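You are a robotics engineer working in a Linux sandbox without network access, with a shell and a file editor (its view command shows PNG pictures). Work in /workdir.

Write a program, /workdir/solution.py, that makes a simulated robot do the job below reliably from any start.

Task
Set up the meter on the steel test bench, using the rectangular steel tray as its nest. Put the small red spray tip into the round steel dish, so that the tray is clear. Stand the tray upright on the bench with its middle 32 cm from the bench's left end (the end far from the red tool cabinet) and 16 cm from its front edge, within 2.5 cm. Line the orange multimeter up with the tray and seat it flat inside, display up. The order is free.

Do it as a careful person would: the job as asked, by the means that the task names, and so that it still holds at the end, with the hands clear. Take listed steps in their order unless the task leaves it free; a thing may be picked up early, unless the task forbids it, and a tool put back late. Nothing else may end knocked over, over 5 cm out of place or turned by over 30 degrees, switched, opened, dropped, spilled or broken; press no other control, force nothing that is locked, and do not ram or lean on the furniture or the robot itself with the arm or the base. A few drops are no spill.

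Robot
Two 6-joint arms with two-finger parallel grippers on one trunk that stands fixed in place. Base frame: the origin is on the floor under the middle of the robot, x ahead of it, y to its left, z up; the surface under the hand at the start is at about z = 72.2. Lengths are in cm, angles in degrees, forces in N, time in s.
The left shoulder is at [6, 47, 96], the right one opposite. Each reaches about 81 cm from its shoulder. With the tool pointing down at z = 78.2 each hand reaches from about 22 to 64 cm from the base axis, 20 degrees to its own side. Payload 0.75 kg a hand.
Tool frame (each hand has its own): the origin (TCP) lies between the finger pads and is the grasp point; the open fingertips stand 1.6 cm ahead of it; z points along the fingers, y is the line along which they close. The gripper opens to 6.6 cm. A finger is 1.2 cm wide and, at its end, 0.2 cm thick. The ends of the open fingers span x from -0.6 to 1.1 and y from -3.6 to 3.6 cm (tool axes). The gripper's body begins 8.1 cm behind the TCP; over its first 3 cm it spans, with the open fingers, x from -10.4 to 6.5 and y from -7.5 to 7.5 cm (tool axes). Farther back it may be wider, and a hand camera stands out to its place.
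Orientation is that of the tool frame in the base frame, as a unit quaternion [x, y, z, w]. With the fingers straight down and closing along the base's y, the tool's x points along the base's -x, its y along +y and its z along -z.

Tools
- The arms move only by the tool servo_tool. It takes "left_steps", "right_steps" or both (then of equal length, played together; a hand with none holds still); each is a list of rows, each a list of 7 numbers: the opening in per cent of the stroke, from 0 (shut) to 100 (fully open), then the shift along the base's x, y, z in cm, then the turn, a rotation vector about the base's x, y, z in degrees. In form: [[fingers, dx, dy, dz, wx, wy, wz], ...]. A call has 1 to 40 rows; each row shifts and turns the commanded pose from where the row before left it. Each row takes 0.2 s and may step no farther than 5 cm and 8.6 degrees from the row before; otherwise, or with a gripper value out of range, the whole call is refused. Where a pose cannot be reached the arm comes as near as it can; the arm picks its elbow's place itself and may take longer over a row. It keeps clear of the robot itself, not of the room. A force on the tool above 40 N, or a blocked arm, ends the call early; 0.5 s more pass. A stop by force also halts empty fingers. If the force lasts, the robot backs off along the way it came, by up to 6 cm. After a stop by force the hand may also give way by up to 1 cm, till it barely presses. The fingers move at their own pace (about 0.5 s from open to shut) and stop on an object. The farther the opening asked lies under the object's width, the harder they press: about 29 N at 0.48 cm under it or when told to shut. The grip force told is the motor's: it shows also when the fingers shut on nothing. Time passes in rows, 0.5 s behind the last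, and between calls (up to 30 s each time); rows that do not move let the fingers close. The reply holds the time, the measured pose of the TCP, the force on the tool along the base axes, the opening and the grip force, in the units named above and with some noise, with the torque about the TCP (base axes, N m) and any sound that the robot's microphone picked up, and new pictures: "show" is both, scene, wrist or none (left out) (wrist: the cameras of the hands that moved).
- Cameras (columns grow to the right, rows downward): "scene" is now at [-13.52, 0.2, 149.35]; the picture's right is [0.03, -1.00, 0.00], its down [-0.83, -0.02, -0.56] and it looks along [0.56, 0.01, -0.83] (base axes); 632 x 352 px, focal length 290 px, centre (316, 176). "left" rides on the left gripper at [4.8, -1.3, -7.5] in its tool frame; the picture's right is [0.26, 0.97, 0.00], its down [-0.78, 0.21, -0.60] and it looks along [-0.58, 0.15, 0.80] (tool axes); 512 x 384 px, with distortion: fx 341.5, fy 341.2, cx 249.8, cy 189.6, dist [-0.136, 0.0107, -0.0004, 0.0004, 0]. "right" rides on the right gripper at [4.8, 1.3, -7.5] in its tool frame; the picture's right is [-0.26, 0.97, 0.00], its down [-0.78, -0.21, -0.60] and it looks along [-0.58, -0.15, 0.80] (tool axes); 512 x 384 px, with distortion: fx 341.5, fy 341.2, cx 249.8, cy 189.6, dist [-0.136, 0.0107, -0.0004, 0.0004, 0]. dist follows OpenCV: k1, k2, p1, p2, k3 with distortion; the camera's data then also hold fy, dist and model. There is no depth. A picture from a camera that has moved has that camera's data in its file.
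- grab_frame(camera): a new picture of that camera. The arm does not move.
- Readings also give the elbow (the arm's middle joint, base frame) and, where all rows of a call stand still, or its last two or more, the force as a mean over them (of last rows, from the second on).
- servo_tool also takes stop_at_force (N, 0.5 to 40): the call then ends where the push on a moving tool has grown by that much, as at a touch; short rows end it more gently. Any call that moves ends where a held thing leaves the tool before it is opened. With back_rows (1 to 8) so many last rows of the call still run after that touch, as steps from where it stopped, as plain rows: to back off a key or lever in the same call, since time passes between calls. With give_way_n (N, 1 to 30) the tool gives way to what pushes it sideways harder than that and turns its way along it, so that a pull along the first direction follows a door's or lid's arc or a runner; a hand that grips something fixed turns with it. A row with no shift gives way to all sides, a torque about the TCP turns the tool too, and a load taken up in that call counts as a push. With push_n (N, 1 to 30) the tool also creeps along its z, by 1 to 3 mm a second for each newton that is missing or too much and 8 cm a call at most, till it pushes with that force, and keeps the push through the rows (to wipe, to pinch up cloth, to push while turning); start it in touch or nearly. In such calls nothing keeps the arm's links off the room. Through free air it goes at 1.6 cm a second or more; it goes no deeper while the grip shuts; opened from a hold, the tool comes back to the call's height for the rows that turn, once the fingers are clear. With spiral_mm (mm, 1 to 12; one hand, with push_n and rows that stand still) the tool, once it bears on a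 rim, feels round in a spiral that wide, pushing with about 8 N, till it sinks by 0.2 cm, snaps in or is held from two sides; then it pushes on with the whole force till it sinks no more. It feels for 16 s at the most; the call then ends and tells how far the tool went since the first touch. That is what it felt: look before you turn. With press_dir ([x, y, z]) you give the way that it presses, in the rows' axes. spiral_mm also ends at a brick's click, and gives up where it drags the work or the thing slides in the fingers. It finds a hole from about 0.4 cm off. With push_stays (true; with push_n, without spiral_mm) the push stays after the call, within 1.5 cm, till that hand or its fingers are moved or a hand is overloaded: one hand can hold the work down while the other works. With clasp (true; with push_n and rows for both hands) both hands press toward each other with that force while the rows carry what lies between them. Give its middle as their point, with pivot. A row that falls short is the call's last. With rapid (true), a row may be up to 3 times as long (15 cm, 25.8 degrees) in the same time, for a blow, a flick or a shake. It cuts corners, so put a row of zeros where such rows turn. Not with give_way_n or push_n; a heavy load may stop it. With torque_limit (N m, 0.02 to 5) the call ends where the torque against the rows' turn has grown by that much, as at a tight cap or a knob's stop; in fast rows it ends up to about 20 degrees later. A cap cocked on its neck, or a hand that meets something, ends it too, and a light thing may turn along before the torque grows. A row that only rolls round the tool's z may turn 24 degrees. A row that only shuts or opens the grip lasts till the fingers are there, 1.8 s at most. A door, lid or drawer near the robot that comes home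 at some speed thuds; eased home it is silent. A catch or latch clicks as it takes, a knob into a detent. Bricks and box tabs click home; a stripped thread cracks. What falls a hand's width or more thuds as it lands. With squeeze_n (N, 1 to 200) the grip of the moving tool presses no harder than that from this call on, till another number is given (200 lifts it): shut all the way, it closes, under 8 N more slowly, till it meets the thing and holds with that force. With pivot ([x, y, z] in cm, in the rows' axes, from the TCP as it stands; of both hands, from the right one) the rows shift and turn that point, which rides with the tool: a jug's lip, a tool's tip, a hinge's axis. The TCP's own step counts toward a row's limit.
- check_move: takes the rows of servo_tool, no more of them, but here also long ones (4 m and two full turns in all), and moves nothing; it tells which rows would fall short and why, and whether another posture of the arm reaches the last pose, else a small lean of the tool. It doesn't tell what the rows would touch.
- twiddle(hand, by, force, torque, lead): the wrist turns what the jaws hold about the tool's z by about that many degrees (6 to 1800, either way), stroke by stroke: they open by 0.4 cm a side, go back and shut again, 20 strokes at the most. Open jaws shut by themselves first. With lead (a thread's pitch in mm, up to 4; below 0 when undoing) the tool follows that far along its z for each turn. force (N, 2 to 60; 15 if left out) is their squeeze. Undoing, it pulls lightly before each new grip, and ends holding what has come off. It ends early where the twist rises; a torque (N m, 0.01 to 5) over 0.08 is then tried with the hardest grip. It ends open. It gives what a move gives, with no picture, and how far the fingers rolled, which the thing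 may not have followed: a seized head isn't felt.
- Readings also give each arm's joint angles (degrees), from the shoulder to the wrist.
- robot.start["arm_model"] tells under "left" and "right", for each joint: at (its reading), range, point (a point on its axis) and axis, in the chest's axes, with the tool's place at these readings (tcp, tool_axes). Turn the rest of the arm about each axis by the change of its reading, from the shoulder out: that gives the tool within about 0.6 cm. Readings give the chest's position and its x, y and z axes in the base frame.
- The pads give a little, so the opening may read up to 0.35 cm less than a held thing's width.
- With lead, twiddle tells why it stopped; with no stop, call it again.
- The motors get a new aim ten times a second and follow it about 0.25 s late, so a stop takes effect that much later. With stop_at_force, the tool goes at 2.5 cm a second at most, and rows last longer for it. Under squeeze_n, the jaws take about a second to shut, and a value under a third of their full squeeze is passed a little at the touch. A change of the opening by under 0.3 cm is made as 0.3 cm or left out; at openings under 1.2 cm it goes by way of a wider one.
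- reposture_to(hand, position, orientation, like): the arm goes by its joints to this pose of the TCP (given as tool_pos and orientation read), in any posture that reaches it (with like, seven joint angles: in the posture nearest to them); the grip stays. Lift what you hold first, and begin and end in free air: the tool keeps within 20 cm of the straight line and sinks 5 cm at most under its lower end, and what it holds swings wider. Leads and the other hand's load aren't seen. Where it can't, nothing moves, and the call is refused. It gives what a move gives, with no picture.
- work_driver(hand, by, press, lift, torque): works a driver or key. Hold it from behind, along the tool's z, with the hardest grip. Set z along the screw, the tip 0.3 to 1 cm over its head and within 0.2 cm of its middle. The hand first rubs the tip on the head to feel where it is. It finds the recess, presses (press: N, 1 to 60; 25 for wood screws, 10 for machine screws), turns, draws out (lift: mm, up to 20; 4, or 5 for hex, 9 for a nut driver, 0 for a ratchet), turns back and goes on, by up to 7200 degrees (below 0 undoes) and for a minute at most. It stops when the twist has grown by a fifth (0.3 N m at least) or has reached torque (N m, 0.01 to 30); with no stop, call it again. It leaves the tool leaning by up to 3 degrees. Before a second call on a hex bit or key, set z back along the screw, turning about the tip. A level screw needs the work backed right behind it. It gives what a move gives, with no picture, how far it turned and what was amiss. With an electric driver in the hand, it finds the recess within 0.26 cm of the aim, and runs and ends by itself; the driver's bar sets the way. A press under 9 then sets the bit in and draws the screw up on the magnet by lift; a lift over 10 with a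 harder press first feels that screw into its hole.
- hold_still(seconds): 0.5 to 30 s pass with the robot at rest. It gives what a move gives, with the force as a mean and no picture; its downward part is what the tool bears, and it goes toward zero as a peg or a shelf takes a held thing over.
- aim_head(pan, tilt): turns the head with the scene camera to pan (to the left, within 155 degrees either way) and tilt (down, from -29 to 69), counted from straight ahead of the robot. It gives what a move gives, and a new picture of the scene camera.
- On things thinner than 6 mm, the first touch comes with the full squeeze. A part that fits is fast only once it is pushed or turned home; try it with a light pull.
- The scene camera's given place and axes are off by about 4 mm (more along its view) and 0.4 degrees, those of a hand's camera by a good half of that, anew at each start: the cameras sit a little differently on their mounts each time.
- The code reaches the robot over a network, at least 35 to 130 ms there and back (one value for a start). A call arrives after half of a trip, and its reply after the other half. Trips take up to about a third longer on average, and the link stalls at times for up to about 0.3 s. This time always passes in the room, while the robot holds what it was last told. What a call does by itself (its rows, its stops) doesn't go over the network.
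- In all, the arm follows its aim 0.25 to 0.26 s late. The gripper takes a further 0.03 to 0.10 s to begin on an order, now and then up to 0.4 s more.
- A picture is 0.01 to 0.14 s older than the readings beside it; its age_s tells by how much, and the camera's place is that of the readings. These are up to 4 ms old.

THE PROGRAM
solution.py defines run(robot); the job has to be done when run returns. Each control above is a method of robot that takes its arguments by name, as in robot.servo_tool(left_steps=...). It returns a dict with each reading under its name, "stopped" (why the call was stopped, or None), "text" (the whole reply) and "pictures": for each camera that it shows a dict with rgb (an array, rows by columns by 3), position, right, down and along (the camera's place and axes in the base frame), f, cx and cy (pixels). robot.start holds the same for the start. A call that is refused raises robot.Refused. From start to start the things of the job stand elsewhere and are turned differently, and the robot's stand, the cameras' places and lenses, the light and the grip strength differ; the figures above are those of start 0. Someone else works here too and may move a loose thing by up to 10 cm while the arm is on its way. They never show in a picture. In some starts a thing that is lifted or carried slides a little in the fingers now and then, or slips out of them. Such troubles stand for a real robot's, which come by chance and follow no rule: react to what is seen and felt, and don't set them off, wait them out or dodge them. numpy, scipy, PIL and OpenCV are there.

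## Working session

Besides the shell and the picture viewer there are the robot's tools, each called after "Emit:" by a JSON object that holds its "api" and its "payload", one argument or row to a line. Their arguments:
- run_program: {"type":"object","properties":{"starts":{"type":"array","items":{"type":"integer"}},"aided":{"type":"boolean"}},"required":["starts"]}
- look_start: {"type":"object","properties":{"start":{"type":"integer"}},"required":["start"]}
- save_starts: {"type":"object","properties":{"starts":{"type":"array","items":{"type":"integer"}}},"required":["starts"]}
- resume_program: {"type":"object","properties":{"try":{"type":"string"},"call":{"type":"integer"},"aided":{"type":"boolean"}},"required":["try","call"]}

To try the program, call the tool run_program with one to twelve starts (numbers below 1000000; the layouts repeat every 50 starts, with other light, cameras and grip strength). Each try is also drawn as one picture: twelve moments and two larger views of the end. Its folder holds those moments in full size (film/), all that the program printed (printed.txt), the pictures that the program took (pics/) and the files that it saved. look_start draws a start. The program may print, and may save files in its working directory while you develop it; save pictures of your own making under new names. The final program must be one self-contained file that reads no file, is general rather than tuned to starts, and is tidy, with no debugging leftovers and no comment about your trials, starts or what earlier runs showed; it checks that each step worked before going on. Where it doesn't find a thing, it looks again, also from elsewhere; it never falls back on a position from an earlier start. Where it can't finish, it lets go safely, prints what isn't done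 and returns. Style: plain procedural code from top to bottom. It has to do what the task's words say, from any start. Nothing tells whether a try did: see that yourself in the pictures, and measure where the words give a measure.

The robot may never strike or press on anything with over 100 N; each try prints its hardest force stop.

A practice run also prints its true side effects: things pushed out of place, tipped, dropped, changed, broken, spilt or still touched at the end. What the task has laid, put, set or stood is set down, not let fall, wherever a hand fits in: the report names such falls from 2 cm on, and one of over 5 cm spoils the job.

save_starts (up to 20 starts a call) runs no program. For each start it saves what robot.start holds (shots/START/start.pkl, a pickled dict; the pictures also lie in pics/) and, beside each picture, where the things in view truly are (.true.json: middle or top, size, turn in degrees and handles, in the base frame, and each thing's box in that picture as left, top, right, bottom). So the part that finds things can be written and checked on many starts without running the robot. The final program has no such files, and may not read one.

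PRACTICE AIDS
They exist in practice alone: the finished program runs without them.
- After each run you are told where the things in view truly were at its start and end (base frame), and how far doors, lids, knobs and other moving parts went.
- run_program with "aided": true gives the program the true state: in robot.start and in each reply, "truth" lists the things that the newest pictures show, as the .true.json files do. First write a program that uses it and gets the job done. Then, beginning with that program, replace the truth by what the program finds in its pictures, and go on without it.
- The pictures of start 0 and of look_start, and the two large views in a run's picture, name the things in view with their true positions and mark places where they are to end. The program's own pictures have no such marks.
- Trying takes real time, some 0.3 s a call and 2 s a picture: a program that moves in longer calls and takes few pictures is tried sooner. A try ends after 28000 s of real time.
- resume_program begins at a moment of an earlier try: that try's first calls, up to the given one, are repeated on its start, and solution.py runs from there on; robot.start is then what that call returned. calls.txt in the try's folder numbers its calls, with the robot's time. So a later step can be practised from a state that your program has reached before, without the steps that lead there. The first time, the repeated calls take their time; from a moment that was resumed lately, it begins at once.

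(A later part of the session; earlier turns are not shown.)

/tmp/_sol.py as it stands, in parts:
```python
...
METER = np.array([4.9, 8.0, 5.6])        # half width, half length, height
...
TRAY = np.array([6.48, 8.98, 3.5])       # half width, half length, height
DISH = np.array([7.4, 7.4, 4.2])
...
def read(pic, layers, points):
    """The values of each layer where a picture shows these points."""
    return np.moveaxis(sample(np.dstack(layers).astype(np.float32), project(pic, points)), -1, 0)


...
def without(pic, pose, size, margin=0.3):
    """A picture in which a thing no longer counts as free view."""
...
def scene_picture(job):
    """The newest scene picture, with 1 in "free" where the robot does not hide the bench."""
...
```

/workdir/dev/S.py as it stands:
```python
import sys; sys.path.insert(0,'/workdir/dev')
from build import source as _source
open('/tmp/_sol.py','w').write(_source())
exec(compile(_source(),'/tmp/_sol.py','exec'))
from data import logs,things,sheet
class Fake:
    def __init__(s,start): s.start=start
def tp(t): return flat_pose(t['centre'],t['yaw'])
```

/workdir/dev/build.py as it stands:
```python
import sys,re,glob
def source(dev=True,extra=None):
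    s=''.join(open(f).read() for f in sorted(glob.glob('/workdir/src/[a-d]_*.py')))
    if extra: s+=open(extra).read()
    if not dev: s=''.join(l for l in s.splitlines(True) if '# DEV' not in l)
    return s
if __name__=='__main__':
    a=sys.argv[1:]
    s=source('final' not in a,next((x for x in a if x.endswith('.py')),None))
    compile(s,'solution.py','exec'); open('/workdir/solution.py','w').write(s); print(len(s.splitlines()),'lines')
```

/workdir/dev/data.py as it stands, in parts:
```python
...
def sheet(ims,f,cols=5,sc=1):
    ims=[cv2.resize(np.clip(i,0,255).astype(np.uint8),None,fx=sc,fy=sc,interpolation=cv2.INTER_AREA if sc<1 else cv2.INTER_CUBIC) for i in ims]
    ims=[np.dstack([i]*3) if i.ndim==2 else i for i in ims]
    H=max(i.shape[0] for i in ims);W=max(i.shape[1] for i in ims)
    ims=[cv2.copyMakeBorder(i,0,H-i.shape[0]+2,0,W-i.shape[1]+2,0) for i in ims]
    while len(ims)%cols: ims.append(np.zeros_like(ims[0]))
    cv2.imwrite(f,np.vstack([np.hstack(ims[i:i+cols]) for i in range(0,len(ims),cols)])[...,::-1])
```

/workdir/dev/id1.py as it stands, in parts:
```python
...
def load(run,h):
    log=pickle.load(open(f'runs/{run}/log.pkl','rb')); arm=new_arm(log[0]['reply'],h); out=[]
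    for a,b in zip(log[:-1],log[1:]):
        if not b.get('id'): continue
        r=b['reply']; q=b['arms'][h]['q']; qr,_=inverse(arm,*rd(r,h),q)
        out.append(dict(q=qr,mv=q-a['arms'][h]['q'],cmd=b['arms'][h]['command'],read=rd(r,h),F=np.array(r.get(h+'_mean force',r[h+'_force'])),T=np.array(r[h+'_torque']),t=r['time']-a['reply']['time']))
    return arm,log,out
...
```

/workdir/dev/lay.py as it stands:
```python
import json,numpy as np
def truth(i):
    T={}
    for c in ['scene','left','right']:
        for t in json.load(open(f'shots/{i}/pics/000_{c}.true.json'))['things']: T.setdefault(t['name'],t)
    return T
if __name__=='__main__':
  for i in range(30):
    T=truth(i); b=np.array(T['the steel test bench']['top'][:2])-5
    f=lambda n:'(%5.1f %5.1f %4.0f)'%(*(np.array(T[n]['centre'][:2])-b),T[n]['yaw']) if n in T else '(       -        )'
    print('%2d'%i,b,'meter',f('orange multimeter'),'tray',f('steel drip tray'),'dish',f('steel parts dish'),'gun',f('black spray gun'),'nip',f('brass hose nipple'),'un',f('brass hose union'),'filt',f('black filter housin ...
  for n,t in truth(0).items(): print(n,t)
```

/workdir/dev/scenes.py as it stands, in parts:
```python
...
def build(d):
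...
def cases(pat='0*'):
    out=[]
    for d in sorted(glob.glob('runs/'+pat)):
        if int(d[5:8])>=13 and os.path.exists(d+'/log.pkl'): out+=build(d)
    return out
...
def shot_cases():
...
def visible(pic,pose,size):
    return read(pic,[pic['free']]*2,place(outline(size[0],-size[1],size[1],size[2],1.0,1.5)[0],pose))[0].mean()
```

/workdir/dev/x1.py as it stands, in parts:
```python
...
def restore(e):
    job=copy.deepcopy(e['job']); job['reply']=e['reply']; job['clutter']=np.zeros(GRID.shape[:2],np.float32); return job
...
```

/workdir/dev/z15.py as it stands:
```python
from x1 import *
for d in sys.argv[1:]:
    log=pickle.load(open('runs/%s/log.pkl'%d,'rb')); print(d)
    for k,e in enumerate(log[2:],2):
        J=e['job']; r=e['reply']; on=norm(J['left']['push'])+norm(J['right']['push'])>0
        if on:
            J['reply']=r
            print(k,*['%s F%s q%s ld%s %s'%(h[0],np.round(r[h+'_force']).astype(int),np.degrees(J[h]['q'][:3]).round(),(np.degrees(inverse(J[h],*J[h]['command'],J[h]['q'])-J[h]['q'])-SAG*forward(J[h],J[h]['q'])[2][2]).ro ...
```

```bash
cd /workdir; cat dev/z2.py; cat dev/x5.py; cat dev/x1.py; python3 dev/z2.py '02[5-6]*' | cut -c1-220
```

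```text
from x1 import *
import glob
for d in sorted(glob.glob('runs/%s'%sys.argv[1])):
    log=pickle.load(open(d+'/log.pkl','rb')); out=[]; n=0
    for k,e in enumerate(log[2:],2):
        J=e['job']; r=e['reply']; on=norm(J['left']['push'])+norm(J['right']['push'])>0
        n=n+1 if on else 0
        if r.get('stopped'): out.append('STOP(%s %s)'%(r['stopped'][15:17],r['stopped'].split('(')[1][:1])+' |'); n=0
        elif on: out.append('%d/%d'%(norm(r['left_force']),norm(r['right_force']))+('(q3 %d %d)'%(np.degrees(J['left']['q'][2]),np.degrees(J['right']['q'][2])) if n==1 or n%6==0 else ''))
    print(d[5:],*out)
from x1 import *
import io,contextlib,glob,os
def jobs():
    out={}
    for d in glob.glob('runs/018_*'):
        job=pickle.load(open(d+'/job.pkl','rb')); out[int(d.split('start')[1])%50]=job
    for i,log in logs():
        if i in out: continue
        job=new_job(Fake(log[0]['reply'])); take(job,log[2]['reply']); job.pop('robot'); out[i]=job
    for d in sorted(glob.glob('runs/02[03]_*')+glob.glob('runs/03*')+glob.glob('runs/02[5-9]_*')):
        i=int(d.split('start')[1])%50
        if i in out or not os.path.exists(d+'/log.pkl'): continue
        log=pickle.load(open(d+'/log.pkl','rb')); job=new_job(Fake(log[0]['reply'])); take(job,log[2]['reply']); job.pop('robot'); out[i]=job
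    for i,job in out.items():
        job['failed']=[]
        if 'scene' in job['reply'].get('pictures',{}):
            with contextlib.redirect_stdout(io.StringIO()): read_scene(job)
        else: print('no scene',i)
    return dict(sorted(out.items()))
def fm(m): return '(%.1f %.1f %.0f)'%(m[0],m[1],m[3]%180)
if __name__=='__main__':
    J=jobs(); pickle.dump(J,open('/tmp/jobs.pkl','wb')); print(list(J))
    for i,job in J.items():
        s=staging_place(job); d=np.array([[0,0,0],[2,0,0],[-2,0,0],[0,1.5,0],[0,-2,0],[0,0,10],[0,0,-10],[0,0,20]]); P=s+np.c_[d[:,:2],0*d[:,0],d[:,2],0*d[:,:2]]
        e,t=plan_carry(job,P,job['goal'],room(job,meter=None,tip=None,tray=job['goal']))
        print(i,job['goal'][:2].round(),fm(s),e,t['left'][0].round(),t['right'][0].round())
from S import *
import sys
def restore(e):
    job=copy.deepcopy(e['job']); job['reply']=e['reply']; job['clutter']=np.zeros(GRID.shape[:2],np.float32); return job
def draw(im,pic,pts,col):
    for p in project(pic,pts): cv2.circle(im,(int(p[0]*16),int(p[1]*16)),20,col,-1,cv2.LINE_AA,4)
def meter_pts(): return np.vstack([outline(PLATE[0], -PLATE[1], PLATE[1], PLATE[2], 0.5)[0],outline(*DISPLAY, PLATE[2] + 0.17, 0.4)[0]])
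def tray_pts(): return outline(TRAY[0],-TRAY[1],TRAY[1],TRAY[2],0.4,1.5)[0]
if __name__=='__main__':
    log=pickle.load(open('runs/017_start13/log.pkl','rb'))
    ims=[]
    for i in (33,49,64,71):
        job=restore(log[i])
        for hand in HANDS:
            pic=hand_picture(job,hand); im=(pic['rgb']*(0.6+0.4*pic['free'][...,None])).astype(np.uint8).copy()
            g=job['meter'].copy(); g[2]=BENCH_Z+4.3
            if i==71: g[:2]=job['tray'][:2]
            fit=fit_meter(pic,g,np.array([1,1,1,4,6,6.]))
            print(i,hand,g,fit['pose'],fit['view'],fit['found'])
            draw(im,pic,place(meter_pts(),g),(0,255,255)); draw(im,pic,place(meter_pts(),fit['pose']),(255,0,0))
            draw(im,pic,place(tray_pts(),job['tray']),(0,255,0))
            ims.append(im)
    sheet(ims,'viz/m.png',4,0.95)
025_start0 STOP(14 r) | STOP(14 l) | STOP(14 l) | STOP(14 l) | STOP(14 l) | STOP(14 l) | STOP(14 l) | STOP(14 l) | STOP(14 l) | STOP(14 l) | STOP(14 r) | STOP(14 l) |
025_start1 26/15(q3 74 106) 23/16 32/14 STOP(2  l) | 28/13(q3 78 107) 24/14 18/17 24/28 STOP(6  l) | 28/19(q3 85 95) 30/17(q3 81 104) 27/13 11/8 23/12
025_start12 22/23(q3 95 133) 20/26 18/22 17/29 19/29 17/33(q3 106 107) 17/31 17/20 24/27 19/12
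025_start17 25/22(q3 97 131) 26/21 17/23 19/25 17/28 16/29(q3 116 112) 16/28 12/30 19/28 13/15 16/28 25/25(q3 122 100) 27/27
025_start4 STOP(14 l) | STOP(14 r) | STOP(14 l) | STOP(14 l) | STOP(14 l) | STOP(14 l) | STOP(14 l) | STOP(14 r) | STOP(14 r) | STOP(14 l) | STOP(14 l) | STOP(14 l) | STOP(14 l) | STOP(14 l) |
025_start5 13/11(q3 92 118) 12/14 14/21 19/25 15/27 16/29(q3 109 105) 14/33 21/24 27/19 29/19 29/19 31/26(q3 91 117) 8/14(q3 91 116) 15/13 16/22 18/22 18/27 14/30(q3 109 105) 16/31 16/31 17/29 15/31 13/30 25/24(q3 117 92
025_start6 16/16(q3 94 128) 16/17 15/21 15/25 16/26 14/26(q3 114 111) 16/29 15/29 23/25 24/15
025_start9 21/18(q3 90 128) 21/16 19/17 16/27 16/28 17/27(q3 98 103) 15/28 17/31 27/31 25/26 18/16 16/30(q3 101 80) 25/12 23/28
026_start0
026_start1 26/15(q3 89 115) 25/17 20/20 19/26 17/28 16/31(q3 94 86) 12/35 19/32 24/10 STOP(5  r) | 19/37(q3 93 76)
026_start18 25/19(q3 98 122) 23/18 20/19 16/28 17/28 19/30(q3 104 94) 17/33 26/22 24/14 17/19 17/29 22/29(q3 104 80) 22/30
026_start26 13/17(q3 86 132) 13/18 STOP(8  l) | 22/13(q3 86 133) STOP(5  r) |
026_start28 17/17(q3 88 129) 17/20 16/20 16/24 17/26 18/27(q3 98 107) 17/26 19/29 21/26 27/25
026_start3 18/20(q3 97 131) 18/20 22/18 16/24 16/25 17/27(q3 109 105) 18/28 18/30 24/27 31/36
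026_start4 15/13(q3 92 130) 15/13 19/18 18/25 18/26 19/29(q3 106 105) 16/28 20/26 26/29
026_start7 19/13(q3 93 108) 16/15 20/18 17/25 17/29 16/30(q3 114 88) 18/32 19/34 23/11 STOP(5  r) | 13/23(q3 123 71)
```

```bash
cd /workdir; python3 dev/z15.py 029_start26 | cut -c1-260; cat dev/p9.py
```

```text
029_start26
2 l F[ 11  -1 -12] q[55. 38. 95.] ld[ 1.1 -2.2 -0.3] [31.3 -4.7 79.9] r F[ -7 -24   4] q[ 33.  21. 131.] ld[ 1.4  0.2 -1.1] [ 31.1 -14.8  79.6] w10.07 (31.1 -10.2 79.4 89 2) 
3 l F[-9 33  7] q[57. 40. 88.] ld[ 1.5  0.9 -1.6] [31.2 -7.6 81.1] r F[ 12  -6 -16] q[ 28.  20. 133.] ld[ 1.  -2.4 -0.2] [ 31.  -17.6  79.6] w10.05 (31.0 -13.0 80.0 89 8) 
4 l F[-10  34   8] q[59. 44. 80.] ld[ 1.6  0.8 -1.4] [ 31.2 -10.5  81. ] r F[  9 -10 -17] q[ 23.  19. 136.] ld[ 1.1 -2.5  0.1] [ 31.1 -20.4  79.6] w10.02 (31.0 -15.9 80.0 90 7) 
5 l F[-11  33   7] q[59. 48. 80.] ld[ 1.3 -0.  -1. ] [ 31.3 -10.3  77.1] r F[-11 -23   8] q[ 23.  22. 136.] ld[ 1.4  0.2 -1. ] [ 31.2 -20.2  78.1] w10.00 (31.1 -15.7 77.3 90 6) 
6 l F[ 1 -2  0] q[59. 51. 80.] ld[ 1.5  0.9 -1. ] [ 31.3 -10.3  75.3] r F[  6  -1 -13] q[ 23.  28. 135.] ld[ 1.7  0.5 -1. ] [ 30.9 -20.4  75.4] w10.06 (31.0 -15.8 75.0 89 0) in row 6 (left hand): 
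from p7 import *
import time,copy
from x5 import fm
J=pickle.load(open('/tmp/jobs.pkl','rb'))
seed=int(sys.argv[1]); rng=np.random.default_rng(seed); N=int(sys.argv[2]); counts=[]
for n in range(N or len(J)):
    i=list(J)[n%len(J)]; job=copy.deepcopy(J[i]); job['failed']=[]
    if N:
        while True:
            m=flat_pose(job['meter'][:2]+rng.uniform(-7,7,2),job['meter'][3]+rng.uniform(-45,45))
            if meter_room(m[None],room(job,meter=None))[0]>1 and on_bench(job['bench'],m,7): break
        job['meter']=m
    target=staging_place(job); base=seat_effort(job,target[None])[0]
    out=['%d tgt%s %.2f | %s'%(i,fm(target),base,fm(job['meter']))]
    for k in range(11):
        e=seat_effort(job,job['meter'][None])[0]
        if e-base<0.2: break
        p=plan_push(job,target)
        if p is None: out.append('None'); break
        pts=push_path(job['meter'],p['push'][None])[1][:,0]; way=pts-p['edge']+p['tool']@SHUT_TIP+rng.normal(size=3)*0.25
        o=sim(job['meter'][None],way[None],(spin(rng.normal(size=3)*0.03)@p['tool'])[None],[7.6,0.5,4.6,0.22,0.3,0.4],8)[0]
        job['meter']=flat_pose(o[:2],o[2])
        out.append('%s%s c%.1f>%s'%(p['hand'][0],str(p['push'].round(1).tolist()).replace('.0','').replace(' ',''),p['cost'],fm(job['meter'])))
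    counts.append(k if e-base<0.2 else 99)
    if not N or k>4 or e-base>=0.2: print(*out,'e%.2f'%e,flush=True)
print(counts)
```

```bash
cd /workdir; python3 dev/z15.py 026_start3 026_start18 026_start4 025_start17 | cut -c1-230
```

```text
026_start3
61 l F[-1 18  0] q[56. 43. 97.] ld[ 1.5 -0.7 -0.5] [29.9 -2.8 75.2] r F[-10 -18   3] q[ 41.  29. 132.] ld[ 0.8 -0.8 -0.6] [ 27.7 -13.   75.1] w10.38 (28.7 -7.9 75.0 -102 0) 
62 l F[ 0 19 -1] q[56. 43. 97.] ld[ 1.5 -0.7 -0.6] [29.9 -2.9 75.2] r F[ -9 -18   3] q[ 41.  29. 132.] ld[ 0.9 -0.7 -0.7] [ 27.9 -13.   75.2] w10.35 (28.8 -7.9 75.0 -101 0) 
63 l F[ -1  20 -12] q[57. 39. 94.] ld[ 1.7 -3.  -0.7] [30.1 -4.2 79.3] r F[  8  -8 -15] q[ 38.  20. 133.] ld[ 0.9 -2.   0.1] [ 28.8 -14.3  79.5] w10.23 (29.3 -9.2 79.2 -97 2) 
64 l F[ 12  -3 -11] q[ 52.  36. 101.] ld[ 1.1 -2.3  0.5] [31.8 -0.4 79.8] r F[ -8 -24   3] q[ 40.  25. 125.] ld[ 1.7  0.2 -1.3] [ 30.7 -10.6  79.4] w10.26 (31.1 -5.5 79.4 -96 2) 
65 l F[  9   2 -14] q[ 47.  34. 106.] ld[ 1.1 -2.4  0.2] [33.2  3.6 79.4] r F[ -9 -24   4] q[ 43.  29. 116.] ld[ 1.5  0.4 -1.2] [32.4 -6.6 79.6] w10.22 (32.6 -1.4 79.3 -95 2) 
66 l F[ 13   0 -12] q[ 41.  32. 109.] ld[ 1.3 -2.1  0.5] [34.9  7.5 79.6] r F[-10 -25   4] q[ 46.  34. 106.] ld[ 1.6  0.2 -1. ] [34.1 -2.7 79.4] w10.24 (34.3 2.4 79.3 -94 1) 
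67 l F[ 12   2 -14] q[ 35.  31. 113.] ld[ 1.1 -2.2  0.2] [36.2 11.3 79.3] r F[-10 -27   4] q[48. 39. 95.] ld[ 1.7  0.3 -1.1] [35.9  1.1 79.6] w10.21 (35.8 6.2 79.2 -91 2) 
68 l F[ 12   4 -13] q[ 29.  30. 114.] ld[ 1.2 -2.   0.2] [37.8 15.3 79.3] r F[-12 -28   4] q[49. 45. 83.] ld[ 1.8  0.2 -0.7] [37.6  5.1 79.5] w10.21 (37.5 10.1 79.2 -91 1) 
69 l F[-10  22   6] q[ 29.  33. 113.] ld[ 1.9  0.1 -0.7] [38.1 15.1 77.3] r F[-11 -25   6] q[49. 47. 82.] ld[ 1.2  0.3 -0.9] [37.7  4.8 77.4] w10.21 (37.8 9.9 77.1 -91 1) 
70 l F[-14  22  17] q[ 29.  36. 113.] ld[ 1.2  1.  -0.4] [37.8 15.  75.7] r F[-13 -30  17] q[49. 49. 82.] ld[ 1.3  1.4 -0.6] [37.7  4.8 75.9] w10.23 (37.6 9.9 75.6 -90 1) 
026_start18
49 l F[-4 26  2] q[52. 42. 98.] ld[ 1.5 -0.7 -0.6] [35.8 -2.1 76. ] r F[ -3 -19   1] q[ 36.  33. 123.] ld[ 1.3 -0.6 -0.5] [ 35.6 -12.7  75.1] w10.67 (34.6 -7.9 75.0 -91 0) 
50 l F[-5 23  2] q[52. 42. 98.] ld[ 1.5 -0.7 -0.7] [35.9 -2.1 76. ] r F[ -2 -18  -1] q[ 36.  33. 123.] ld[ 1.3 -0.6 -0.6] [ 35.6 -12.7  75.1] w10.70 (34.6 -7.9 75.0 -91 0) 
51 l F[  0  17 -10] q[52. 38. 95.] ld[ 1.6 -2.5 -1.2] [36.2 -3.4 80. ] r F[ 13  -7 -12] q[ 33.  24. 124.] ld[ 1.5 -1.7  0. ] [ 36.6 -14.   80.1] w10.61 (35.2 -9.2 79.3 -87 5) 
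52 l F[ 10   0 -13] q[47. 36. 99.] ld[ 1.  -2.6  0. ] [38.2  0.4 80. ] r F[-10 -26   5] q[ 36.  29. 114.] ld[ 2.1  0.2 -0.8] [ 38.7 -10.3  79.8] w10.66 (37.4 -5.4 79.1 -86 3) 
53 l F[ 11   2 -13] q[ 41.  34. 103.] ld[ 1.1 -2.3  0.1] [40.3  4.4 80. ] r F[-11 -26   5] q[ 39.  33. 105.] ld[ 2.1  0.4 -0.8] [40.5 -6.3 80.1] w10.68 (39.3 -1.4 79.3 -88 4) 
54 l F[ 13   2 -14] q[ 35.  34. 105.] ld[ 1.6 -2.5  0.1] [42.6  8.5 79.8] r F[-12 -28   5] q[42. 38. 94.] ld[ 1.8  0.8 -1.1] [42.  -2.2 80.2] w10.77 (41.3 2.5 79.3 -93 6) 
55 l F[ 11   6 -12] q[ 29.  33. 106.] ld[ 1.5 -2.1  0.2] [44.8 12.3 80.1] r F[-16 -29   4] q[44. 45. 82.] ld[ 2.   0.3 -0.7] [44.1  1.6 79.8] w10.77 (43.5 6.4 79.2 -94 3) 
56 l F[-12  22   7] q[ 31.  33. 104.] ld[ 2.   0.4 -0.4] [44.7 11.3 80.3] r F[ 16   2 -15] q[42. 45. 82.] ld[ 1.5 -2.8  0.3] [44.6  0.8 79.5] w10.55 (43.7 5.3 79.2 -89 4) 
57 l F[-11  21   6] q[ 31.  37. 104.] ld[ 1.5  0.4 -0.3] [44.7 11.1 77.9] r F[  0 -13   4] q[42. 47. 83.] ld[ 1.6  0.5 -0. ] [44.8  0.5 77.9] w10.62 (43.9 5.0 77.2 -88 4) 
58 l F[ 10   5 -14] q[ 30.  34. 105.] ld[ 1.2 -2.5  0.4] [44.3 11.7 79.5] r F[  0 -16 -10] q[43. 44. 82.] ld[ 2.2 -2.1 -0.8] [44.7  1.1 80.3] w10.59 (43.6 5.6 79.2 -86 7) 
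59 l F[ 13   5 -11] q[ 29.  33. 105.] ld[ 1.4 -2.1  0.3] [44.8 12.1 80.1] r F[-13 -27   4] q[43. 45. 81.] ld[ 2.   0.6 -1.1] [44.3  1.5 79.8] w10.62 (43.7 6.1 79.2 -91 4) 
60 l F[-8 20  6] q[ 30.  36. 105.] ld[ 1.9  0.5 -0.6] [44.9 11.9 78. ] r F[-14 -25   6] q[43. 48. 81.] ld[ 1.4  0.5 -0.8] [44.9  1.3 77.7] w10.61 (44.0 5.8 77.1 -89 5) 
61 l F[-12  14  12] q[ 30.  39. 104.] ld[ 0.5  1.1 -0.4] [44.6 11.8 76.1] r F[-15 -24  12] q[43. 50. 80.] ld[ 1.2  1.4 -0.6] [45.   1.2 76.1] w10.60 (43.9 5.8 75.5 -87 1) 
026_start4
77 l F[-4 15 -3] q[56. 45. 92.] ld[ 1.1 -0.9 -0.6] [30.1 -5.  75.3] r F[ -6 -12   1] q[ 33.  29. 130.] ld[ 1.3 -0.5 -0.6] [ 30.3 -15.1  75.3] w10.11 (30.2 -10.4 75.0 91 0) 
78 l F[-3 15 -2] q[56. 45. 92.] ld[ 1.1 -0.8 -0.6] [30.1 -5.  75.3] r F[ -2 -14   0] q[ 33.  29. 130.] ld[ 1.3 -0.5 -0.4] [ 30.3 -15.1  75.3] w10.09 (30.2 -10.5 75.1 91 0) 
79 l F[  0  16 -11] q[56. 41. 90.] ld[ 1.7 -2.3 -1.3] [30.9 -6.2 80. ] r F[ 10  -7 -14] q[ 31.  21. 132.] ld[ 1.2 -1.9  0.3] [ 31.  -16.3  79.6] w10.14 (30.9 -11.7 79.6 91 2) 
80 l F[ 13  -4 -12] q[51. 38. 96.] ld[ 1.1 -2.3  0. ] [32.6 -1.9 79.9] r F[-11 -23   3] q[ 36.  24. 124.] ld[ 1.8  0.5 -0.8] [ 32.4 -12.   79.9] w10.10 (32.5 -7.4 79.7 89 1) 
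81 l F[ 13  -2 -13] q[ 46.  35. 102.] ld[ 1.  -2.3 -0. ] [34.   2.3 79.7] r F[-11 -24   4] q[ 40.  28. 115.] ld[ 1.9  0.6 -1.1] [33.8 -7.8 79.8] w10.10 (33.9 -3.1 79.5 89 1) 
82 l F[ 13   0 -14] q[ 40.  33. 107.] ld[ 1.2 -2.5  0.3] [35.4  6.6 79.5] r F[-12 -26   3] q[ 43.  33. 105.] ld[ 1.8  0.7 -1.2] [35.2 -3.5 79.7] w10.10 (35.3 1.2 79.3 89 2) 
83 l F[ 11   1 -12] q[ 34.  31. 111.] ld[ 1.2 -2.2  0.2] [36.7 11.  79.4] r F[-11 -26   4] q[46. 39. 94.] ld[ 1.9  0.6 -1. ] [36.9  0.9 79.6] w10.11 (36.8 5.6 79.3 91 2) 
84 l F[-9 18  4] q[ 34.  34. 111.] ld[ 1.3  0.1 -0.5] [37.  11.3 77.3] r F[ -9 -25   6] q[46. 42. 93.] ld[ 1.8  0.6 -0.9] [36.7  1.3 77.5] w10.03 (36.9 5.9 77.1 88 2) 
85 l F[-10  20  15] q[ 34.  37. 110.] ld[ 1.2  1.2 -0.7] [36.8 11.  75.9] r F[-15 -22  13] q[46. 44. 93.] ld[ 0.6  1.4 -0.7] [37.   0.9 75.6] w10.09 (36.9 5.5 75.5 91 1) 
025_start17
76 l F[-4 25  3] q[58. 42. 98.] ld[ 1.  -0.8 -0.4] [29.6 -5.1 75.3] r F[ -6 -22   4] q[ 36.  29. 131.] ld[ 1.2 -0.6 -0.4] [ 30.2 -15.   75.2] w9.88 (29.4 -10.1 75.0 -88 0) 
77 l F[-6 26  2] q[58. 42. 98.] ld[ 1.1 -0.9 -0.5] [29.7 -5.1 75.3] r F[ -2 -21   1] q[ 36.  29. 131.] ld[ 1.2 -0.5 -0.4] [ 30.2 -15.   75.2] w9.88 (29.5 -10.1 75.0 -88 0) 
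78 l F[ 3 16 -6] q[58. 38. 95.] ld[ 1.4 -2.2 -0.2] [30.5 -6.7 80.5] r F[ 10  -7 -20] q[ 34.  21. 133.] ld[ 0.8 -2.6 -0.3] [ 30.5 -16.4  78.9] w9.86 (30.1 -11.6 79.4 -91 9) 
79 l F[ 11  -2 -16] q[ 54.  35. 103.] ld[ 1.1 -2.7  0.1] [31.1 -2.1 79. ] r F[ -8 -23   7] q[ 39.  22. 127.] ld[ 1.2  0.5 -0.7] [ 31.3 -11.9  80.3] w9.84 (30.8 -7.1 79.4 -89 8) 
80 l F[ 11   0 -14] q[ 50.  32. 110.] ld[ 0.8 -2.7  0.4] [31.6  1.7 79.1] r F[-10 -26   5] q[ 44.  26. 120.] ld[ 1.4  0.3 -1. ] [31.8 -8.1 79.7] w9.81 (31.3 -3.3 79.2 -90 4) 
81 l F[ 11   1 -12] q[ 45.  28. 116.] ld[ 1.1 -2.3  0.2] [32.3  5.8 79.4] r F[ -8 -28   5] q[ 47.  30. 112.] ld[ 1.6  0.3 -0.8] [32.5 -4.  79.7] w9.86 (32.0 0.8 79.3 -90 2) 
82 l F[ 10   3 -13] q[ 40.  25. 122.] ld[ 0.6 -1.5  0.1] [32.8  9.7 79.6] r F[-10 -27   4] q[ 50.  34. 104.] ld[ 1.6  0.3 -1.4] [32.9 -0.2 79.3] w9.88 (32.5 4.7 79.2 -91 2) 
83 l F[ 0 12  2] q[ 39.  25. 122.] ld[0.8 0.5 0.3] [33.1 10.2 79.6] r F[ -8 -30   4] q[ 51.  35. 102.] ld[ 1.7  0.4 -1.1] [33.1  0.3 79.6] w9.85 (32.8 5.2 79.4 -91 1) 
84 l F[-4 18  6] q[ 39.  29. 122.] ld[ 1.   0.2 -0.2] [32.9 10.5 77. ] r F[ -8 -26   8] q[ 51.  37. 102.] ld[ 1.3  0.8 -1. ] [33.   0.7 77.8] w9.81 (32.7 5.5 77.1 -90 5) 
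85 l F[  7   2 -12] q[ 39.  25. 123.] ld[ 0.7 -1.7 -0.1] [33.  10.6 79.4] r F[  0 -10 -12] q[ 51.  35. 102.] ld[ 0.9 -2.  -1. ] [33.1  0.8 79.6] w9.84 (32.8 5.6 79.3 -90 2) 
86 l F[  8   5 -13] q[ 38.  25. 123.] ld[ 0.6 -1.8  0. ] [32.9 11.  79.4] r F[ -9 -27   6] q[ 52.  36. 101.] ld[ 1.5  0.6 -1.3] [33.   1.1 79.4] w9.83 (32.7 6.0 79.2 -90 0) 
87 l F[-8 24  6] q[ 38.  29. 122.] ld[ 1.4  0.5 -0.7] [33.3 10.8 77.5] r F[ -8 -23   7] q[ 51.  38. 101.] ld[ 1.   0.5 -1. ] [33.5  0.9 77.3] w9.86 (33.1 5.8 77.2 -90 0) 
88 l F[-8 20 16] q[ 38.  32. 122.] ld[ 0.9  1.4 -0.5] [33.  10.6 75.8] r F[ -8 -22  14] q[ 51.  41. 100.] ld[ 0.8  1.3 -0.6] [33.2  0.8 75.6] w9.83 (32.8 5.7 75.5 -90 1) 
```

```bash
cd /workdir; grep -nE "dish|^== t|^   #" runs/026_start26/dev.txt | cut -c1-150 | grep -E -B1 "^[0-9]+:   dish" | tail -60; cat dev/S.py; cat dev/data.py; ls dev; ls shots | wc -l
```

```text
1:   #1 l [0.07 0.11 0.  ] [-0. 88.  8.] F13 r [ 0.12 -0.16 -0.07] [ 0. 93. 18.] F13
3:   dish [56.85 -7.66] 0.8353949
--
18:   #9 r [ 0.22 -0.17 -0.12] [ 1. 93. 18.] F7
20:   dish [56.84 -7.85] 0.78269887
--
35:   #17 r [ 0.26  0.02 -0.05] [ 1. 93. 17.] F10
37:   dish [57.23 -7.77] 0.78071207
--
51:   #25 l [0.21 0.08 0.26] [ 2. 88.  8.] F9
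53:   dish [57.02 -7.72] 0.7810287
--
69:   #35 l [-0.09  0.06  0.01] [ 2. 88.  7.] F10
71:   dish [56.87 -7.67] 0.77127796
--
88:   #43 r [ 0.2   0.   -0.12] [-8. 33. 18.] F22
90:   dish [35.08  3.8 ] 0.6208128
91:   #44 r [ 0.09 -0.11  0.17] [-8. 34. 17.] F10
93:   dish [35.19  3.8 ] 0.5793126
94:   #45 r [ 0.01 -0.2  -0.13] [ 2. 37. -0.] F23
96:   dish [56.97 -7.61] 0.7393519
--
101:   #49 r [ 0.18 -0.19  0.08] [ 1. 93. 18.] F13
103:   dish [56.79 -7.73] 0.6469185
--
129:   #63 l [-0.05  0.02  0.77] [ 2. 87.  7.] F9 r [ 0.12 -0.    0.23] [ 2. 92. 17.] F10
131:   dish [56.81 -7.71] 0.64093035
--
145:   #71 r [ 0.26 -0.05 -0.04] [ 1. 93. 17.] F10
147:   dish [34.98  3.79] 0.69321996
--
165:   #80 r [-0.11  0.03  0.4 ] [  7.  48. -15.] F10
167:   dish [35.14  4.82] 0.6235771
168:   #81 r [0.04 0.07 0.14] [-3. 32.  9.] F22
170:   dish [34.98  6.54] 0.6745555
171:   #82 r [ 0.06  0.03 -0.07] [ 1. 33. -0.] F23
173:   dish [34.23  4.71] 0.4741534
--
175:   #85 r [-0.23  0.03  0.09] [ 0. 31.  1.] F21
180:   dish [ 33.25 -41.16] 0.5500791
184:   dish [ 32.75 -41.84] 0.5674059
188:   dish [ 32.11 -42.67] 0.58539057
192:   dish [34.24  6.51] 0.5755393
import sys; sys.path.insert(0,'/workdir/dev')
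from build import source as _source
open('/tmp/_sol.py','w').write(_source())
exec(compile(_source(),'/tmp/_sol.py','exec'))
from data import logs,things,sheet
class Fake:
    def __init__(s,start): s.start=start
def tp(t): return flat_pose(t['centre'],t['yaw'])
import sys,glob,pickle,re,time; sys.path.insert(0,'dev')
import numpy as np, cv2
from lay import truth as lay_truth
np.set_printoptions(precision=2,suppress=True,linewidth=220)
def logs(pat='01[34]_*'):
    for d in sorted(glob.glob('runs/'+pat),key=lambda s:int(s.split('start')[1])):
        yield int(d.split('start')[1]),pickle.load(open(d+'/log.pkl','rb'))
def things(log):
    T={}
    for e in log:
        for t in e['reply'].get('truth',[]): T.setdefault(t['name'],t)
    return T
def sheet(ims,f,cols=5,sc=1):
    ims=[cv2.resize(np.clip(i,0,255).astype(np.uint8),None,fx=sc,fy=sc,interpolation=cv2.INTER_AREA if sc<1 else cv2.INTER_CUBIC) for i in ims]
    ims=[np.dstack([i]*3) if i.ndim==2 else i for i in ims]
    H=max(i.shape[0] for i in ims);W=max(i.shape[1] for i in ims)
    ims=[cv2.copyMakeBorder(i,0,H-i.shape[0]+2,0,W-i.shape[1]+2,0) for i in ims]
    while len(ims)%cols: ims.append(np.zeros_like(ims[0]))
    cv2.imwrite(f,np.vstack([np.hstack(ims[i:i+cols]) for i in range(0,len(ims),cols)])[...,::-1])
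S.py
act.py
act_old.py
ba.pkl
ba.py
ba2.py
build.py
cal.pkl
camerr.py
chk.py
data.py
devhead.py
ex1.py
ex10.py
ex11.py
ex12.py
ex13.py
ex14.py
ex2.py
ex3.py
ex4.py
ex5.py
ex6.py
ex7.py
ex8.py
ex9.py
fitj.py
fitj2.py
fitj3.py
fitk.py
id1.py
id2.pkl
id2.py
id3.py
id4.py
k2.py
k3.py
k4.py
k5.py
k6.py
kin.py
lay.py
lib.py
list.py
mont.py
p1.py
p2.py
p3.py
p4.py
p5.py
p6.py
p7.py
p8.py
p9.py
rep.sh
scenes.py
see.py
see2.py
sub.py
t1.py
t2.py
traycases.pkl
v1.py
v10.py
v11.py
v2.py
v3.py
v4.py
v5.py
v6.py
v7.py
v8.py
v9.py
w1.py
w2.py
w3.py
w4.py
w5.py
w6.py
w7.py
x1.py
x2.py
x3.py
x4.py
x5.py
x6.py
x7.py
x8.py
x9.py
y1.py
y2.py
y3.py
y4.py
y5.py
y6.py
y7.py
y8.py
y9.py
z1.py
z10.py
z11.py
z12.py
z13.py
z14.py
z15.py
z2.py
z3.py
z4.py
z5.py
z6.py
z7.py
z8.py
z9.py
70
```

```bash
cd /workdir; cat > dev/q1.py <<'E'
from x1 import *
log=pickle.load(open('runs/026_start26/log.pkl','rb'))
ims=[]
for k in (2,50,72,80):
    e=log[k]; job=restore(e); pic=scene_picture(job)
    im=(pic['rgb']*(0.6+0.4*pic['free'][...,None])).astype(np.uint8)
    ims.append(im[60:330,170:500]); print(k,[(t['name'],t['centre']) for t in e['reply']['truth'] if 'dish' in t['name'] or 'parts' in t['name']])
sheet(ims,'dev/viz/m.png' if 0 else 'viz/m.png',2,2)
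E
PYTHONPATH=$PYTHONPATH python3 dev/q1.py
```

```text
Traceback (most recent call last):
  File "/workdir/dev/q1.py", line 7, in <module>
    ims.append(im[60:330,170:500]); print(k,[(t['name'],t['centre']) for t in e['reply']['truth'] if 'dish' in t['name'] or 'parts' in t['name']])
                                                        ~^^^^^^^^^^
KeyError: 'centre'
```

View /workdir/viz/m.png

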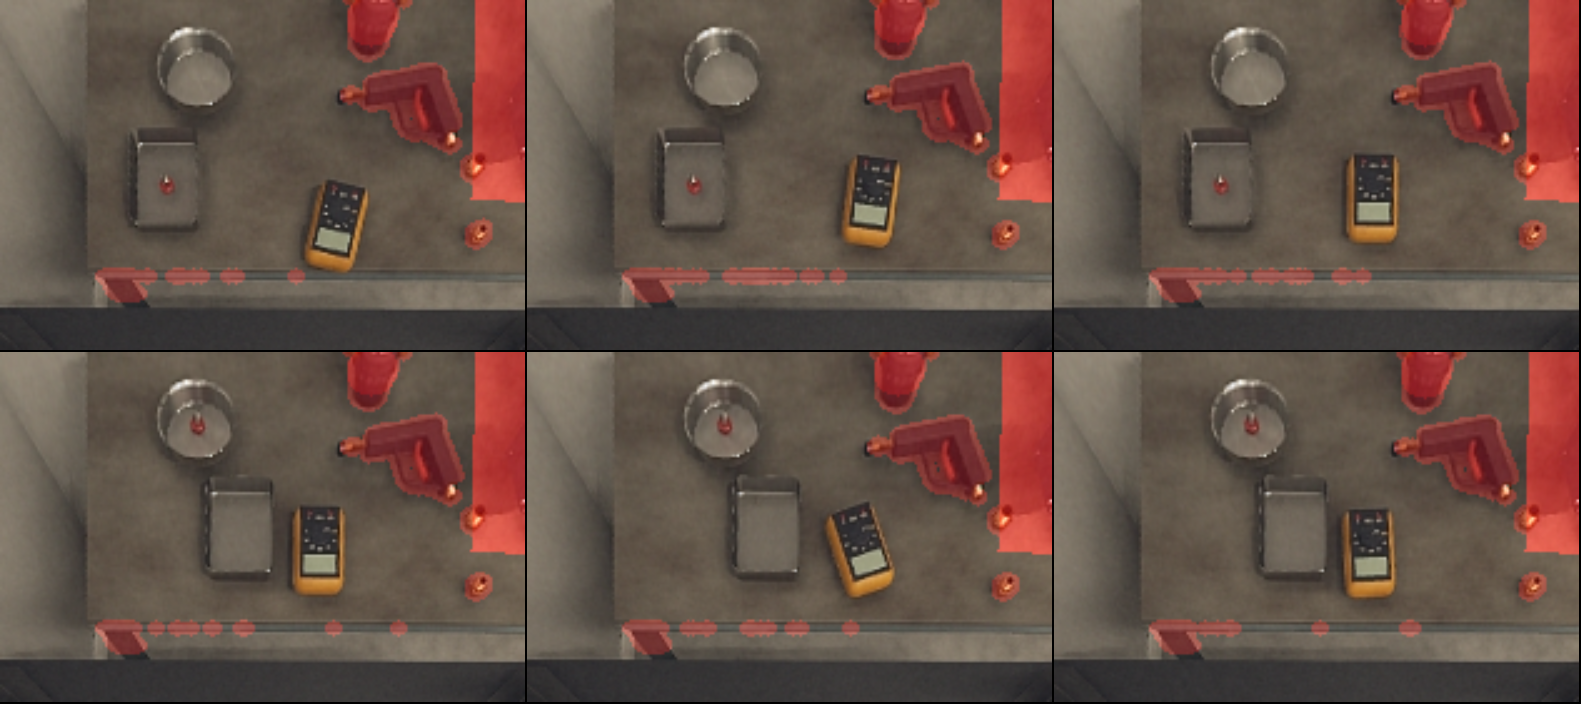

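```bash
cd /workdir; sed -i "s/t\['centre'\]/t.get('centre',t.get('top'))/" dev/q1.py; python3 dev/q1.py
```

```text
2 [('parts dish', [57.0, -8.5, 73.6])]
50 [('parts dish', [57.0, -8.5, 73.6])]
72 [('parts dish', [57.0, -8.5, 73.6])]
80 [('parts dish', [51.5, -6.3, 73.6]), ('steel parts dish', [51.5, -6.3, 74.3])]
```

View /workdir/viz/m.png

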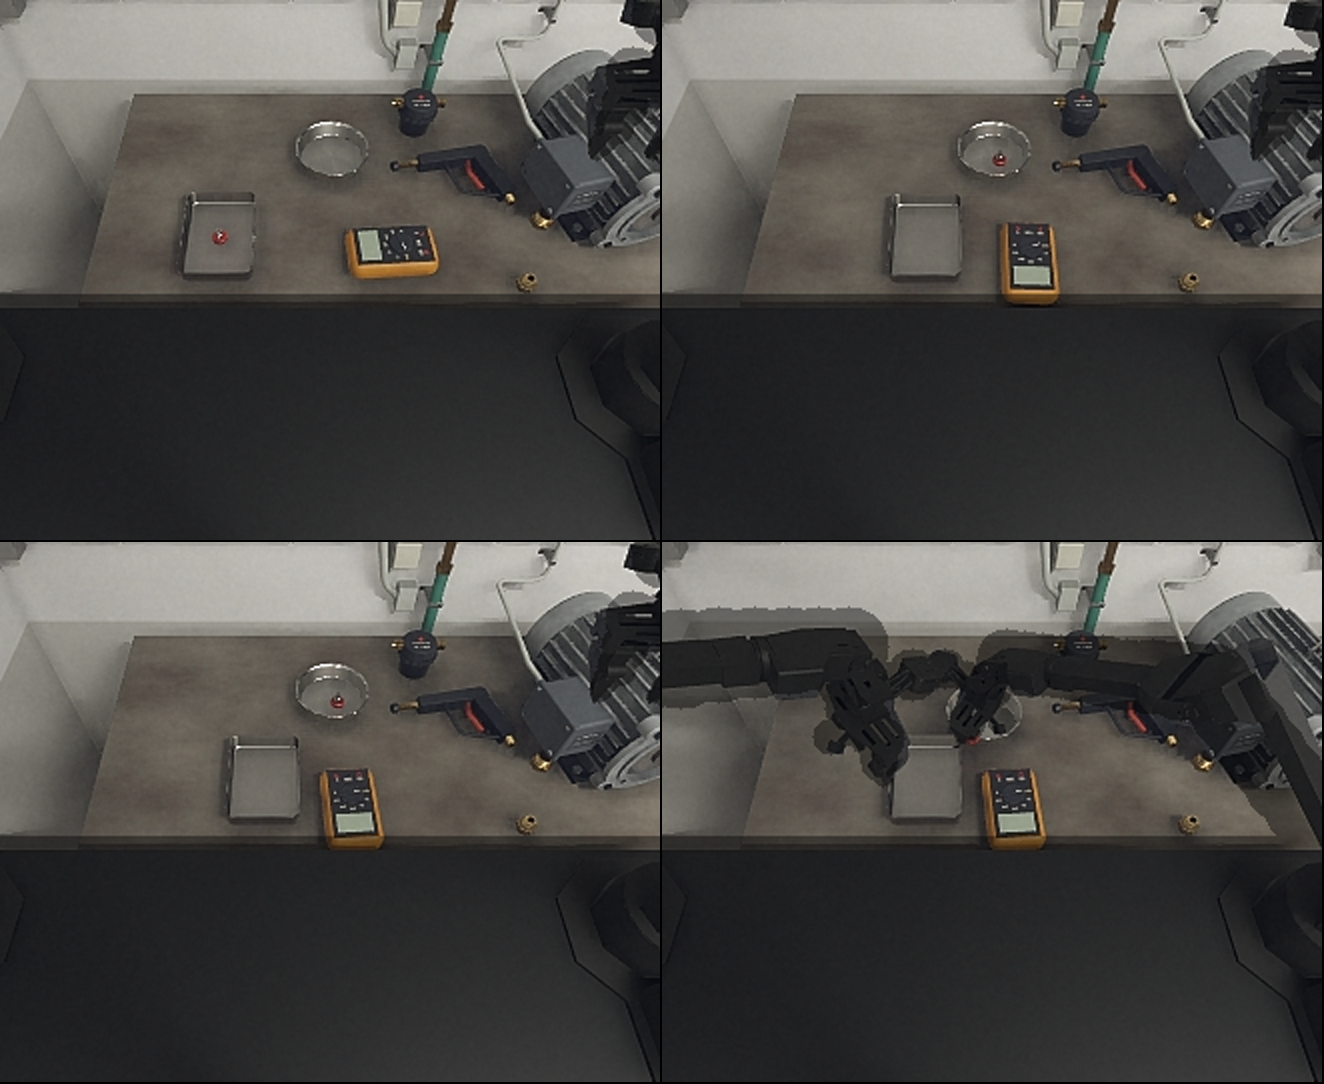

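```bash
cd /workdir; cat dev/scenes.py; ls shots | tr '\n' ' '; ls runs | tr '\n' ' '; python3 - <<'E'
import pickle
s=pickle.load(open('/workdir/shots/0/start.pkl','rb')); print(s.keys())
E
ls shots/0 shots/0/pics; cat dev/lay.py
```

```text
from x1 import *
import glob,os,io,contextlib
def truth_of(log,i):
    T={}
    for e in log[::-1]+log[:i+1]:
        for t in e['reply'].get('truth',[]): T[t['name']]=t
    return T
def build(d):
    f=d+'/scenes.pkl'
    if os.path.exists(f): return pickle.load(open(f,'rb'))
    log=pickle.load(open(d+'/log.pkl','rb')); out=[]; bench=None; last=None; s=int(d.split('start')[1])
    for i,e in enumerate(log):
        r=e['reply']
        if i==0 or 'scene' not in r.get('pictures',{}) or len(r['pictures'])>1: continue
        job=new_job(Fake(log[0]['reply'])); take(job,r); LOG.clear()
        if norm(job['left']['p']-PARKED['left'][0])>6 or norm(job['right']['p']-PARKED['right'][0])>6: continue
        T=truth_of(log,i)
        if 'steel drip tray' not in T:
            if i>2: continue
            T=lay_T(s%50)
        pic=scene_picture(job); bench=bench or find_bench(pic)
        g=lambda n:flat_pose(T[n].get('centre',T[n].get('top')),T[n]['yaw'])
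        case=dict(name=d[5:]+'#%d'%i,pic=pic,bench=bench,tray=g('steel drip tray'),dish=g('parts dish'),tip=g('red spray tip'),true_meter=g('orange multimeter'))
        key=np.r_[case['tray'],case['tip'],case['true_meter'],pic['along']*20].round()
        if last is not None and (key==last).all(): continue
        last=key
        with contextlib.redirect_stdout(io.StringIO()): case['meter']=find_meter(pic,bench)
        out.append(case)
    pickle.dump(out,open(f,'wb')); return out
def lay_T(k):
    T={}
    for f in sorted(glob.glob('shots/%d/pics/*.true.json'%k)):
        import json; j=json.load(open(f))
        for t in (j if isinstance(j,list) else j['things']): T[t['name']]=t
    return T
def cases(pat='0*'):
    out=[]
    for d in sorted(glob.glob('runs/'+pat)):
        if int(d[5:8])>=13 and os.path.exists(d+'/log.pkl'): out+=build(d)
    return out
if __name__=='__main__':
    C=cases(); print(len(C),sum(c['meter'] is None for c in C)); print([c['name'] for c in C])
def shot_cases():
    f='/tmp/shotcases.pkl'
    if os.path.exists(f): return pickle.load(open(f,'rb'))
    out=[]
    for d in sorted(glob.glob('shots/*')):
        s=int(d[6:]); st=pickle.load(open(d+'/start.pkl','rb')); job=new_job(Fake(st)); LOG.clear()
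        T={**lay_T(s%50),**lay_T(s)}; pic=scene_picture(job)
        g=lambda n:flat_pose(T[n].get('centre',T[n].get('top')),T[n]['yaw'])
        b=np.array(T['the steel test bench']['top'][:2])-5
        if not all(n in T for n in ('steel drip tray','parts dish','red spray tip','orange multimeter')): continue
        out.append(dict(name='shot%d'%s,pic=pic,bench=dict(turn=0.,back=b[0]-16+BENCH_DEPTH,left=b[1]+32),tray=g('steel drip tray'),dish=g('parts dish'),tip=g('red spray tip'),true_meter=g('orange multimeter'),meter=g('orange multimeter')))
    pickle.dump(out,open(f,'wb')); return out
def visible(pic,pose,size):
    return read(pic,[pic['free']]*2,place(outline(size[0],-size[1],size[1],size[2],1.0,1.5)[0],pose))[0].mean()
0 1 10 100 101 102 103 104 105 106 107 108 109 11 110 111 112 113 114 115 116 117 118 119 12 120 121 122 123 124 125 126 127 128 129 13 14 15 16 17 170 171 172 173 174 175 176 177 178 179 18 19 2 20 21 22 23 24 25 26 27 28 29 3 4 5 6 7 8 9 003_start1 004_start1 005_start1 005_start16 006_start10 006_start24 006_start7 007_start25 008_start25 009_start25 010_start25 011_start12 011_start25 011_start3 012_start25 013_start0 013_start2 013_start3 013_start4 014_start1 014_start13 014_start17 014_start19 014_start20 014_start22 014_start26 014_start6 014_start7 014_start9 015_start13 016_start13 017_start13 017_start26 018_start50 018_start51 018_start52 018_start53 018_start54 018_start55 018_start56 018_start57 018_start58 018_start59 018_start60 018_start61 019_start13 019_start26 020_start0 020_start13 020_start2 020_start22 020_start26 020_start7 023_start0 023_start1 023_start12 023_start17 023_start2 023_start26 023_start3 023_start4 023_start5 023_start6 024_start12 025_start0 025_start1 025_start12 025_start17 025_start4 025_start5 025_start6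 025_start9 026_start0 026_start1 026_start18 026_start26 026_start28 026_start3 026_start4 026_start7 027_start26 028_start26 029_start26 dict_keys(['stopped', 'text', 'time', 'left_tool_pos', 'left_orientation', 'left_force', 'left_torque', 'left_gripper_width', 'left_grasp_force', 'left_joint angles', 'left_elbow', 'right_tool_pos', 'right_orientation', 'right_force', 'right_torque', 'right_gripper_width', 'right_grasp_force', 'right_joint angles', 'right_elbow', 'chest position', 'chest axes', 'head pan, tilt', 'pictures', 'arm_model'])
shots/0:
pics
start.pkl

shots/0/pics:
000_left.json
000_left.png
000_left.true.json
000_right.json
000_right.png
000_right.true.json
000_scene.json
000_scene.png
000_scene.true.json
import json,numpy as np
def truth(i):
    T={}
    for c in ['scene','left','right']:
        for t in json.load(open(f'shots/{i}/pics/000_{c}.true.json'))['things']: T.setdefault(t['name'],t)
    return T
if __name__=='__main__':
  for i in range(30):
    T=truth(i); b=np.array(T['the steel test bench']['top'][:2])-5
    f=lambda n:'(%5.1f %5.1f %4.0f)'%(*(np.array(T[n]['centre'][:2])-b),T[n]['yaw']) if n in T else '(       -        )'
    print('%2d'%i,b,'meter',f('orange multimeter'),'tray',f('steel drip tray'),'dish',f('steel parts dish'),'gun',f('black spray gun'),'nip',f('brass hose nipple'),'un',f('brass hose union'),'filt',f('black filter housing'))
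  for n,t in truth(0).items(): print(n,t)
```

```bash
cd /workdir; rm -rf /tmp/skip; cat > dev/q2.py <<'E'
from scenes import *
from multiprocessing import Pool
def quiet(f,*a):
    o=io.StringIO()
    with contextlib.redirect_stdout(o): r=f(*a)
    return r,o.getvalue()
def val(s): return float(s.split()[-1])
def pos(s): return np.array([float(x) for x in s.split('[')[1].split(']')[0].split()[:2]])
def one(c):
    if c['meter'] is None: return None
    pic=without(c['pic'],c['meter'],METER); b=c['bench']
    d=quiet(find_dish,pic,b)[1]; d2=quiet(find_dish,without(pic,c['dish'],DISH),b)[1]; d3=quiet(find_dish,without(without(pic,c['dish'],DISH),c['tray'],TRAY),b)[1]
    t=quiet(find_tray,pic,b)[1]; t2=quiet(find_tray,without(pic,c['tray'],TRAY),b)[1]
    return '%-18s dish %.2f off %4.1f | other %.2f (tray %4.1f) | rest %.2f || tray %.2f off %4.1f | other %.2f (dish %4.1f) | m-t %.0f vis %.2f'%(c['name'],val(d),norm(pos(d)-c['dish'][:2]),val(d2),norm(pos(d2)-c['tray'][:2]),val(d3),val(t),norm(pos(t)-c['tray'][:2]),val(t2),norm(pos(t2)-c['dish'][:2]),norm(c['meter'][:2]-c['tray'][:2]),visible(pic,c['dish'],DISH))
if __name__=='__main__':
    C=[]
    for d in sorted(glob.glob('runs/0*')):
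        if 13<=int(d[5:8])<=26 and os.path.exists(d+'/log.pkl') and d[5:8] not in('015','016','019','024'):
            try: C+=build(d)
            except Exception as e: print(d,repr(e))
    C+=shot_cases(); pickle.dump(C,open('/tmp/cases.pkl','wb')); print(len(C),flush=True)
    with Pool(2) as p: open('/tmp/q2.txt','w').write('\n'.join(x for x in p.map(one,C) if x)+'\n')
E
time OMP_NUM_THREADS=1 OPENBLAS_NUM_THREADS=1 timeout 570 python3 dev/q2.py
```

```text
364
real	9m30.038s
user	3m5.721s
sys	0m15.356s
```

```bash
cd /workdir; pkill -f q2.py; python3 - <<'E'
s=open('dev/q2.py').read()
s=s[:s.index("if __name__")]+'''if __name__=='__main__':
    C=pickle.load(open('/tmp/cases.pkl','rb')); k=int(sys.argv[1]); cv2.setNumThreads(1)
    for c in C[k::2]:
        x=one(c)
        if x: print(x,flush=True)
'''
open('dev/q2.py','w').write(s)
E
export OMP_NUM_THREADS=1 OPENBLAS_NUM_THREADS=1; (timeout 560 python3 dev/q2.py 0 > /tmp/q2a.txt &  sleep 3; timeout 560 python3 dev/q2.py 1 > /tmp/q2b.txt; wait); wc -l /tmp/q2?.txt; head -3 /tmp/q2a.txt
```

```text
  182 /tmp/q2a.txt
  182 /tmp/q2b.txt
  364 total
013_start0#2       dish 0.91 off  0.2 | other 0.39 (tray  2.6) | rest 0.31 || tray 0.84 off  0.3 | other 0.31 (dish  2.4) | m-t 30 vis 1.00
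013_start3#2       dish 0.96 off  0.1 | other 0.37 (tray  1.7) | rest 0.31 || tray 0.73 off  0.1 | other 0.26 (dish  2.3) | m-t 41 vis 1.00
014_start1#2       dish 0.91 off  1.3 | other 0.47 (tray  2.0) | rest 0.43 || tray 0.60 off  0.6 | other 0.28 (dish  3.3) | m-t 34 vis 1.00
```

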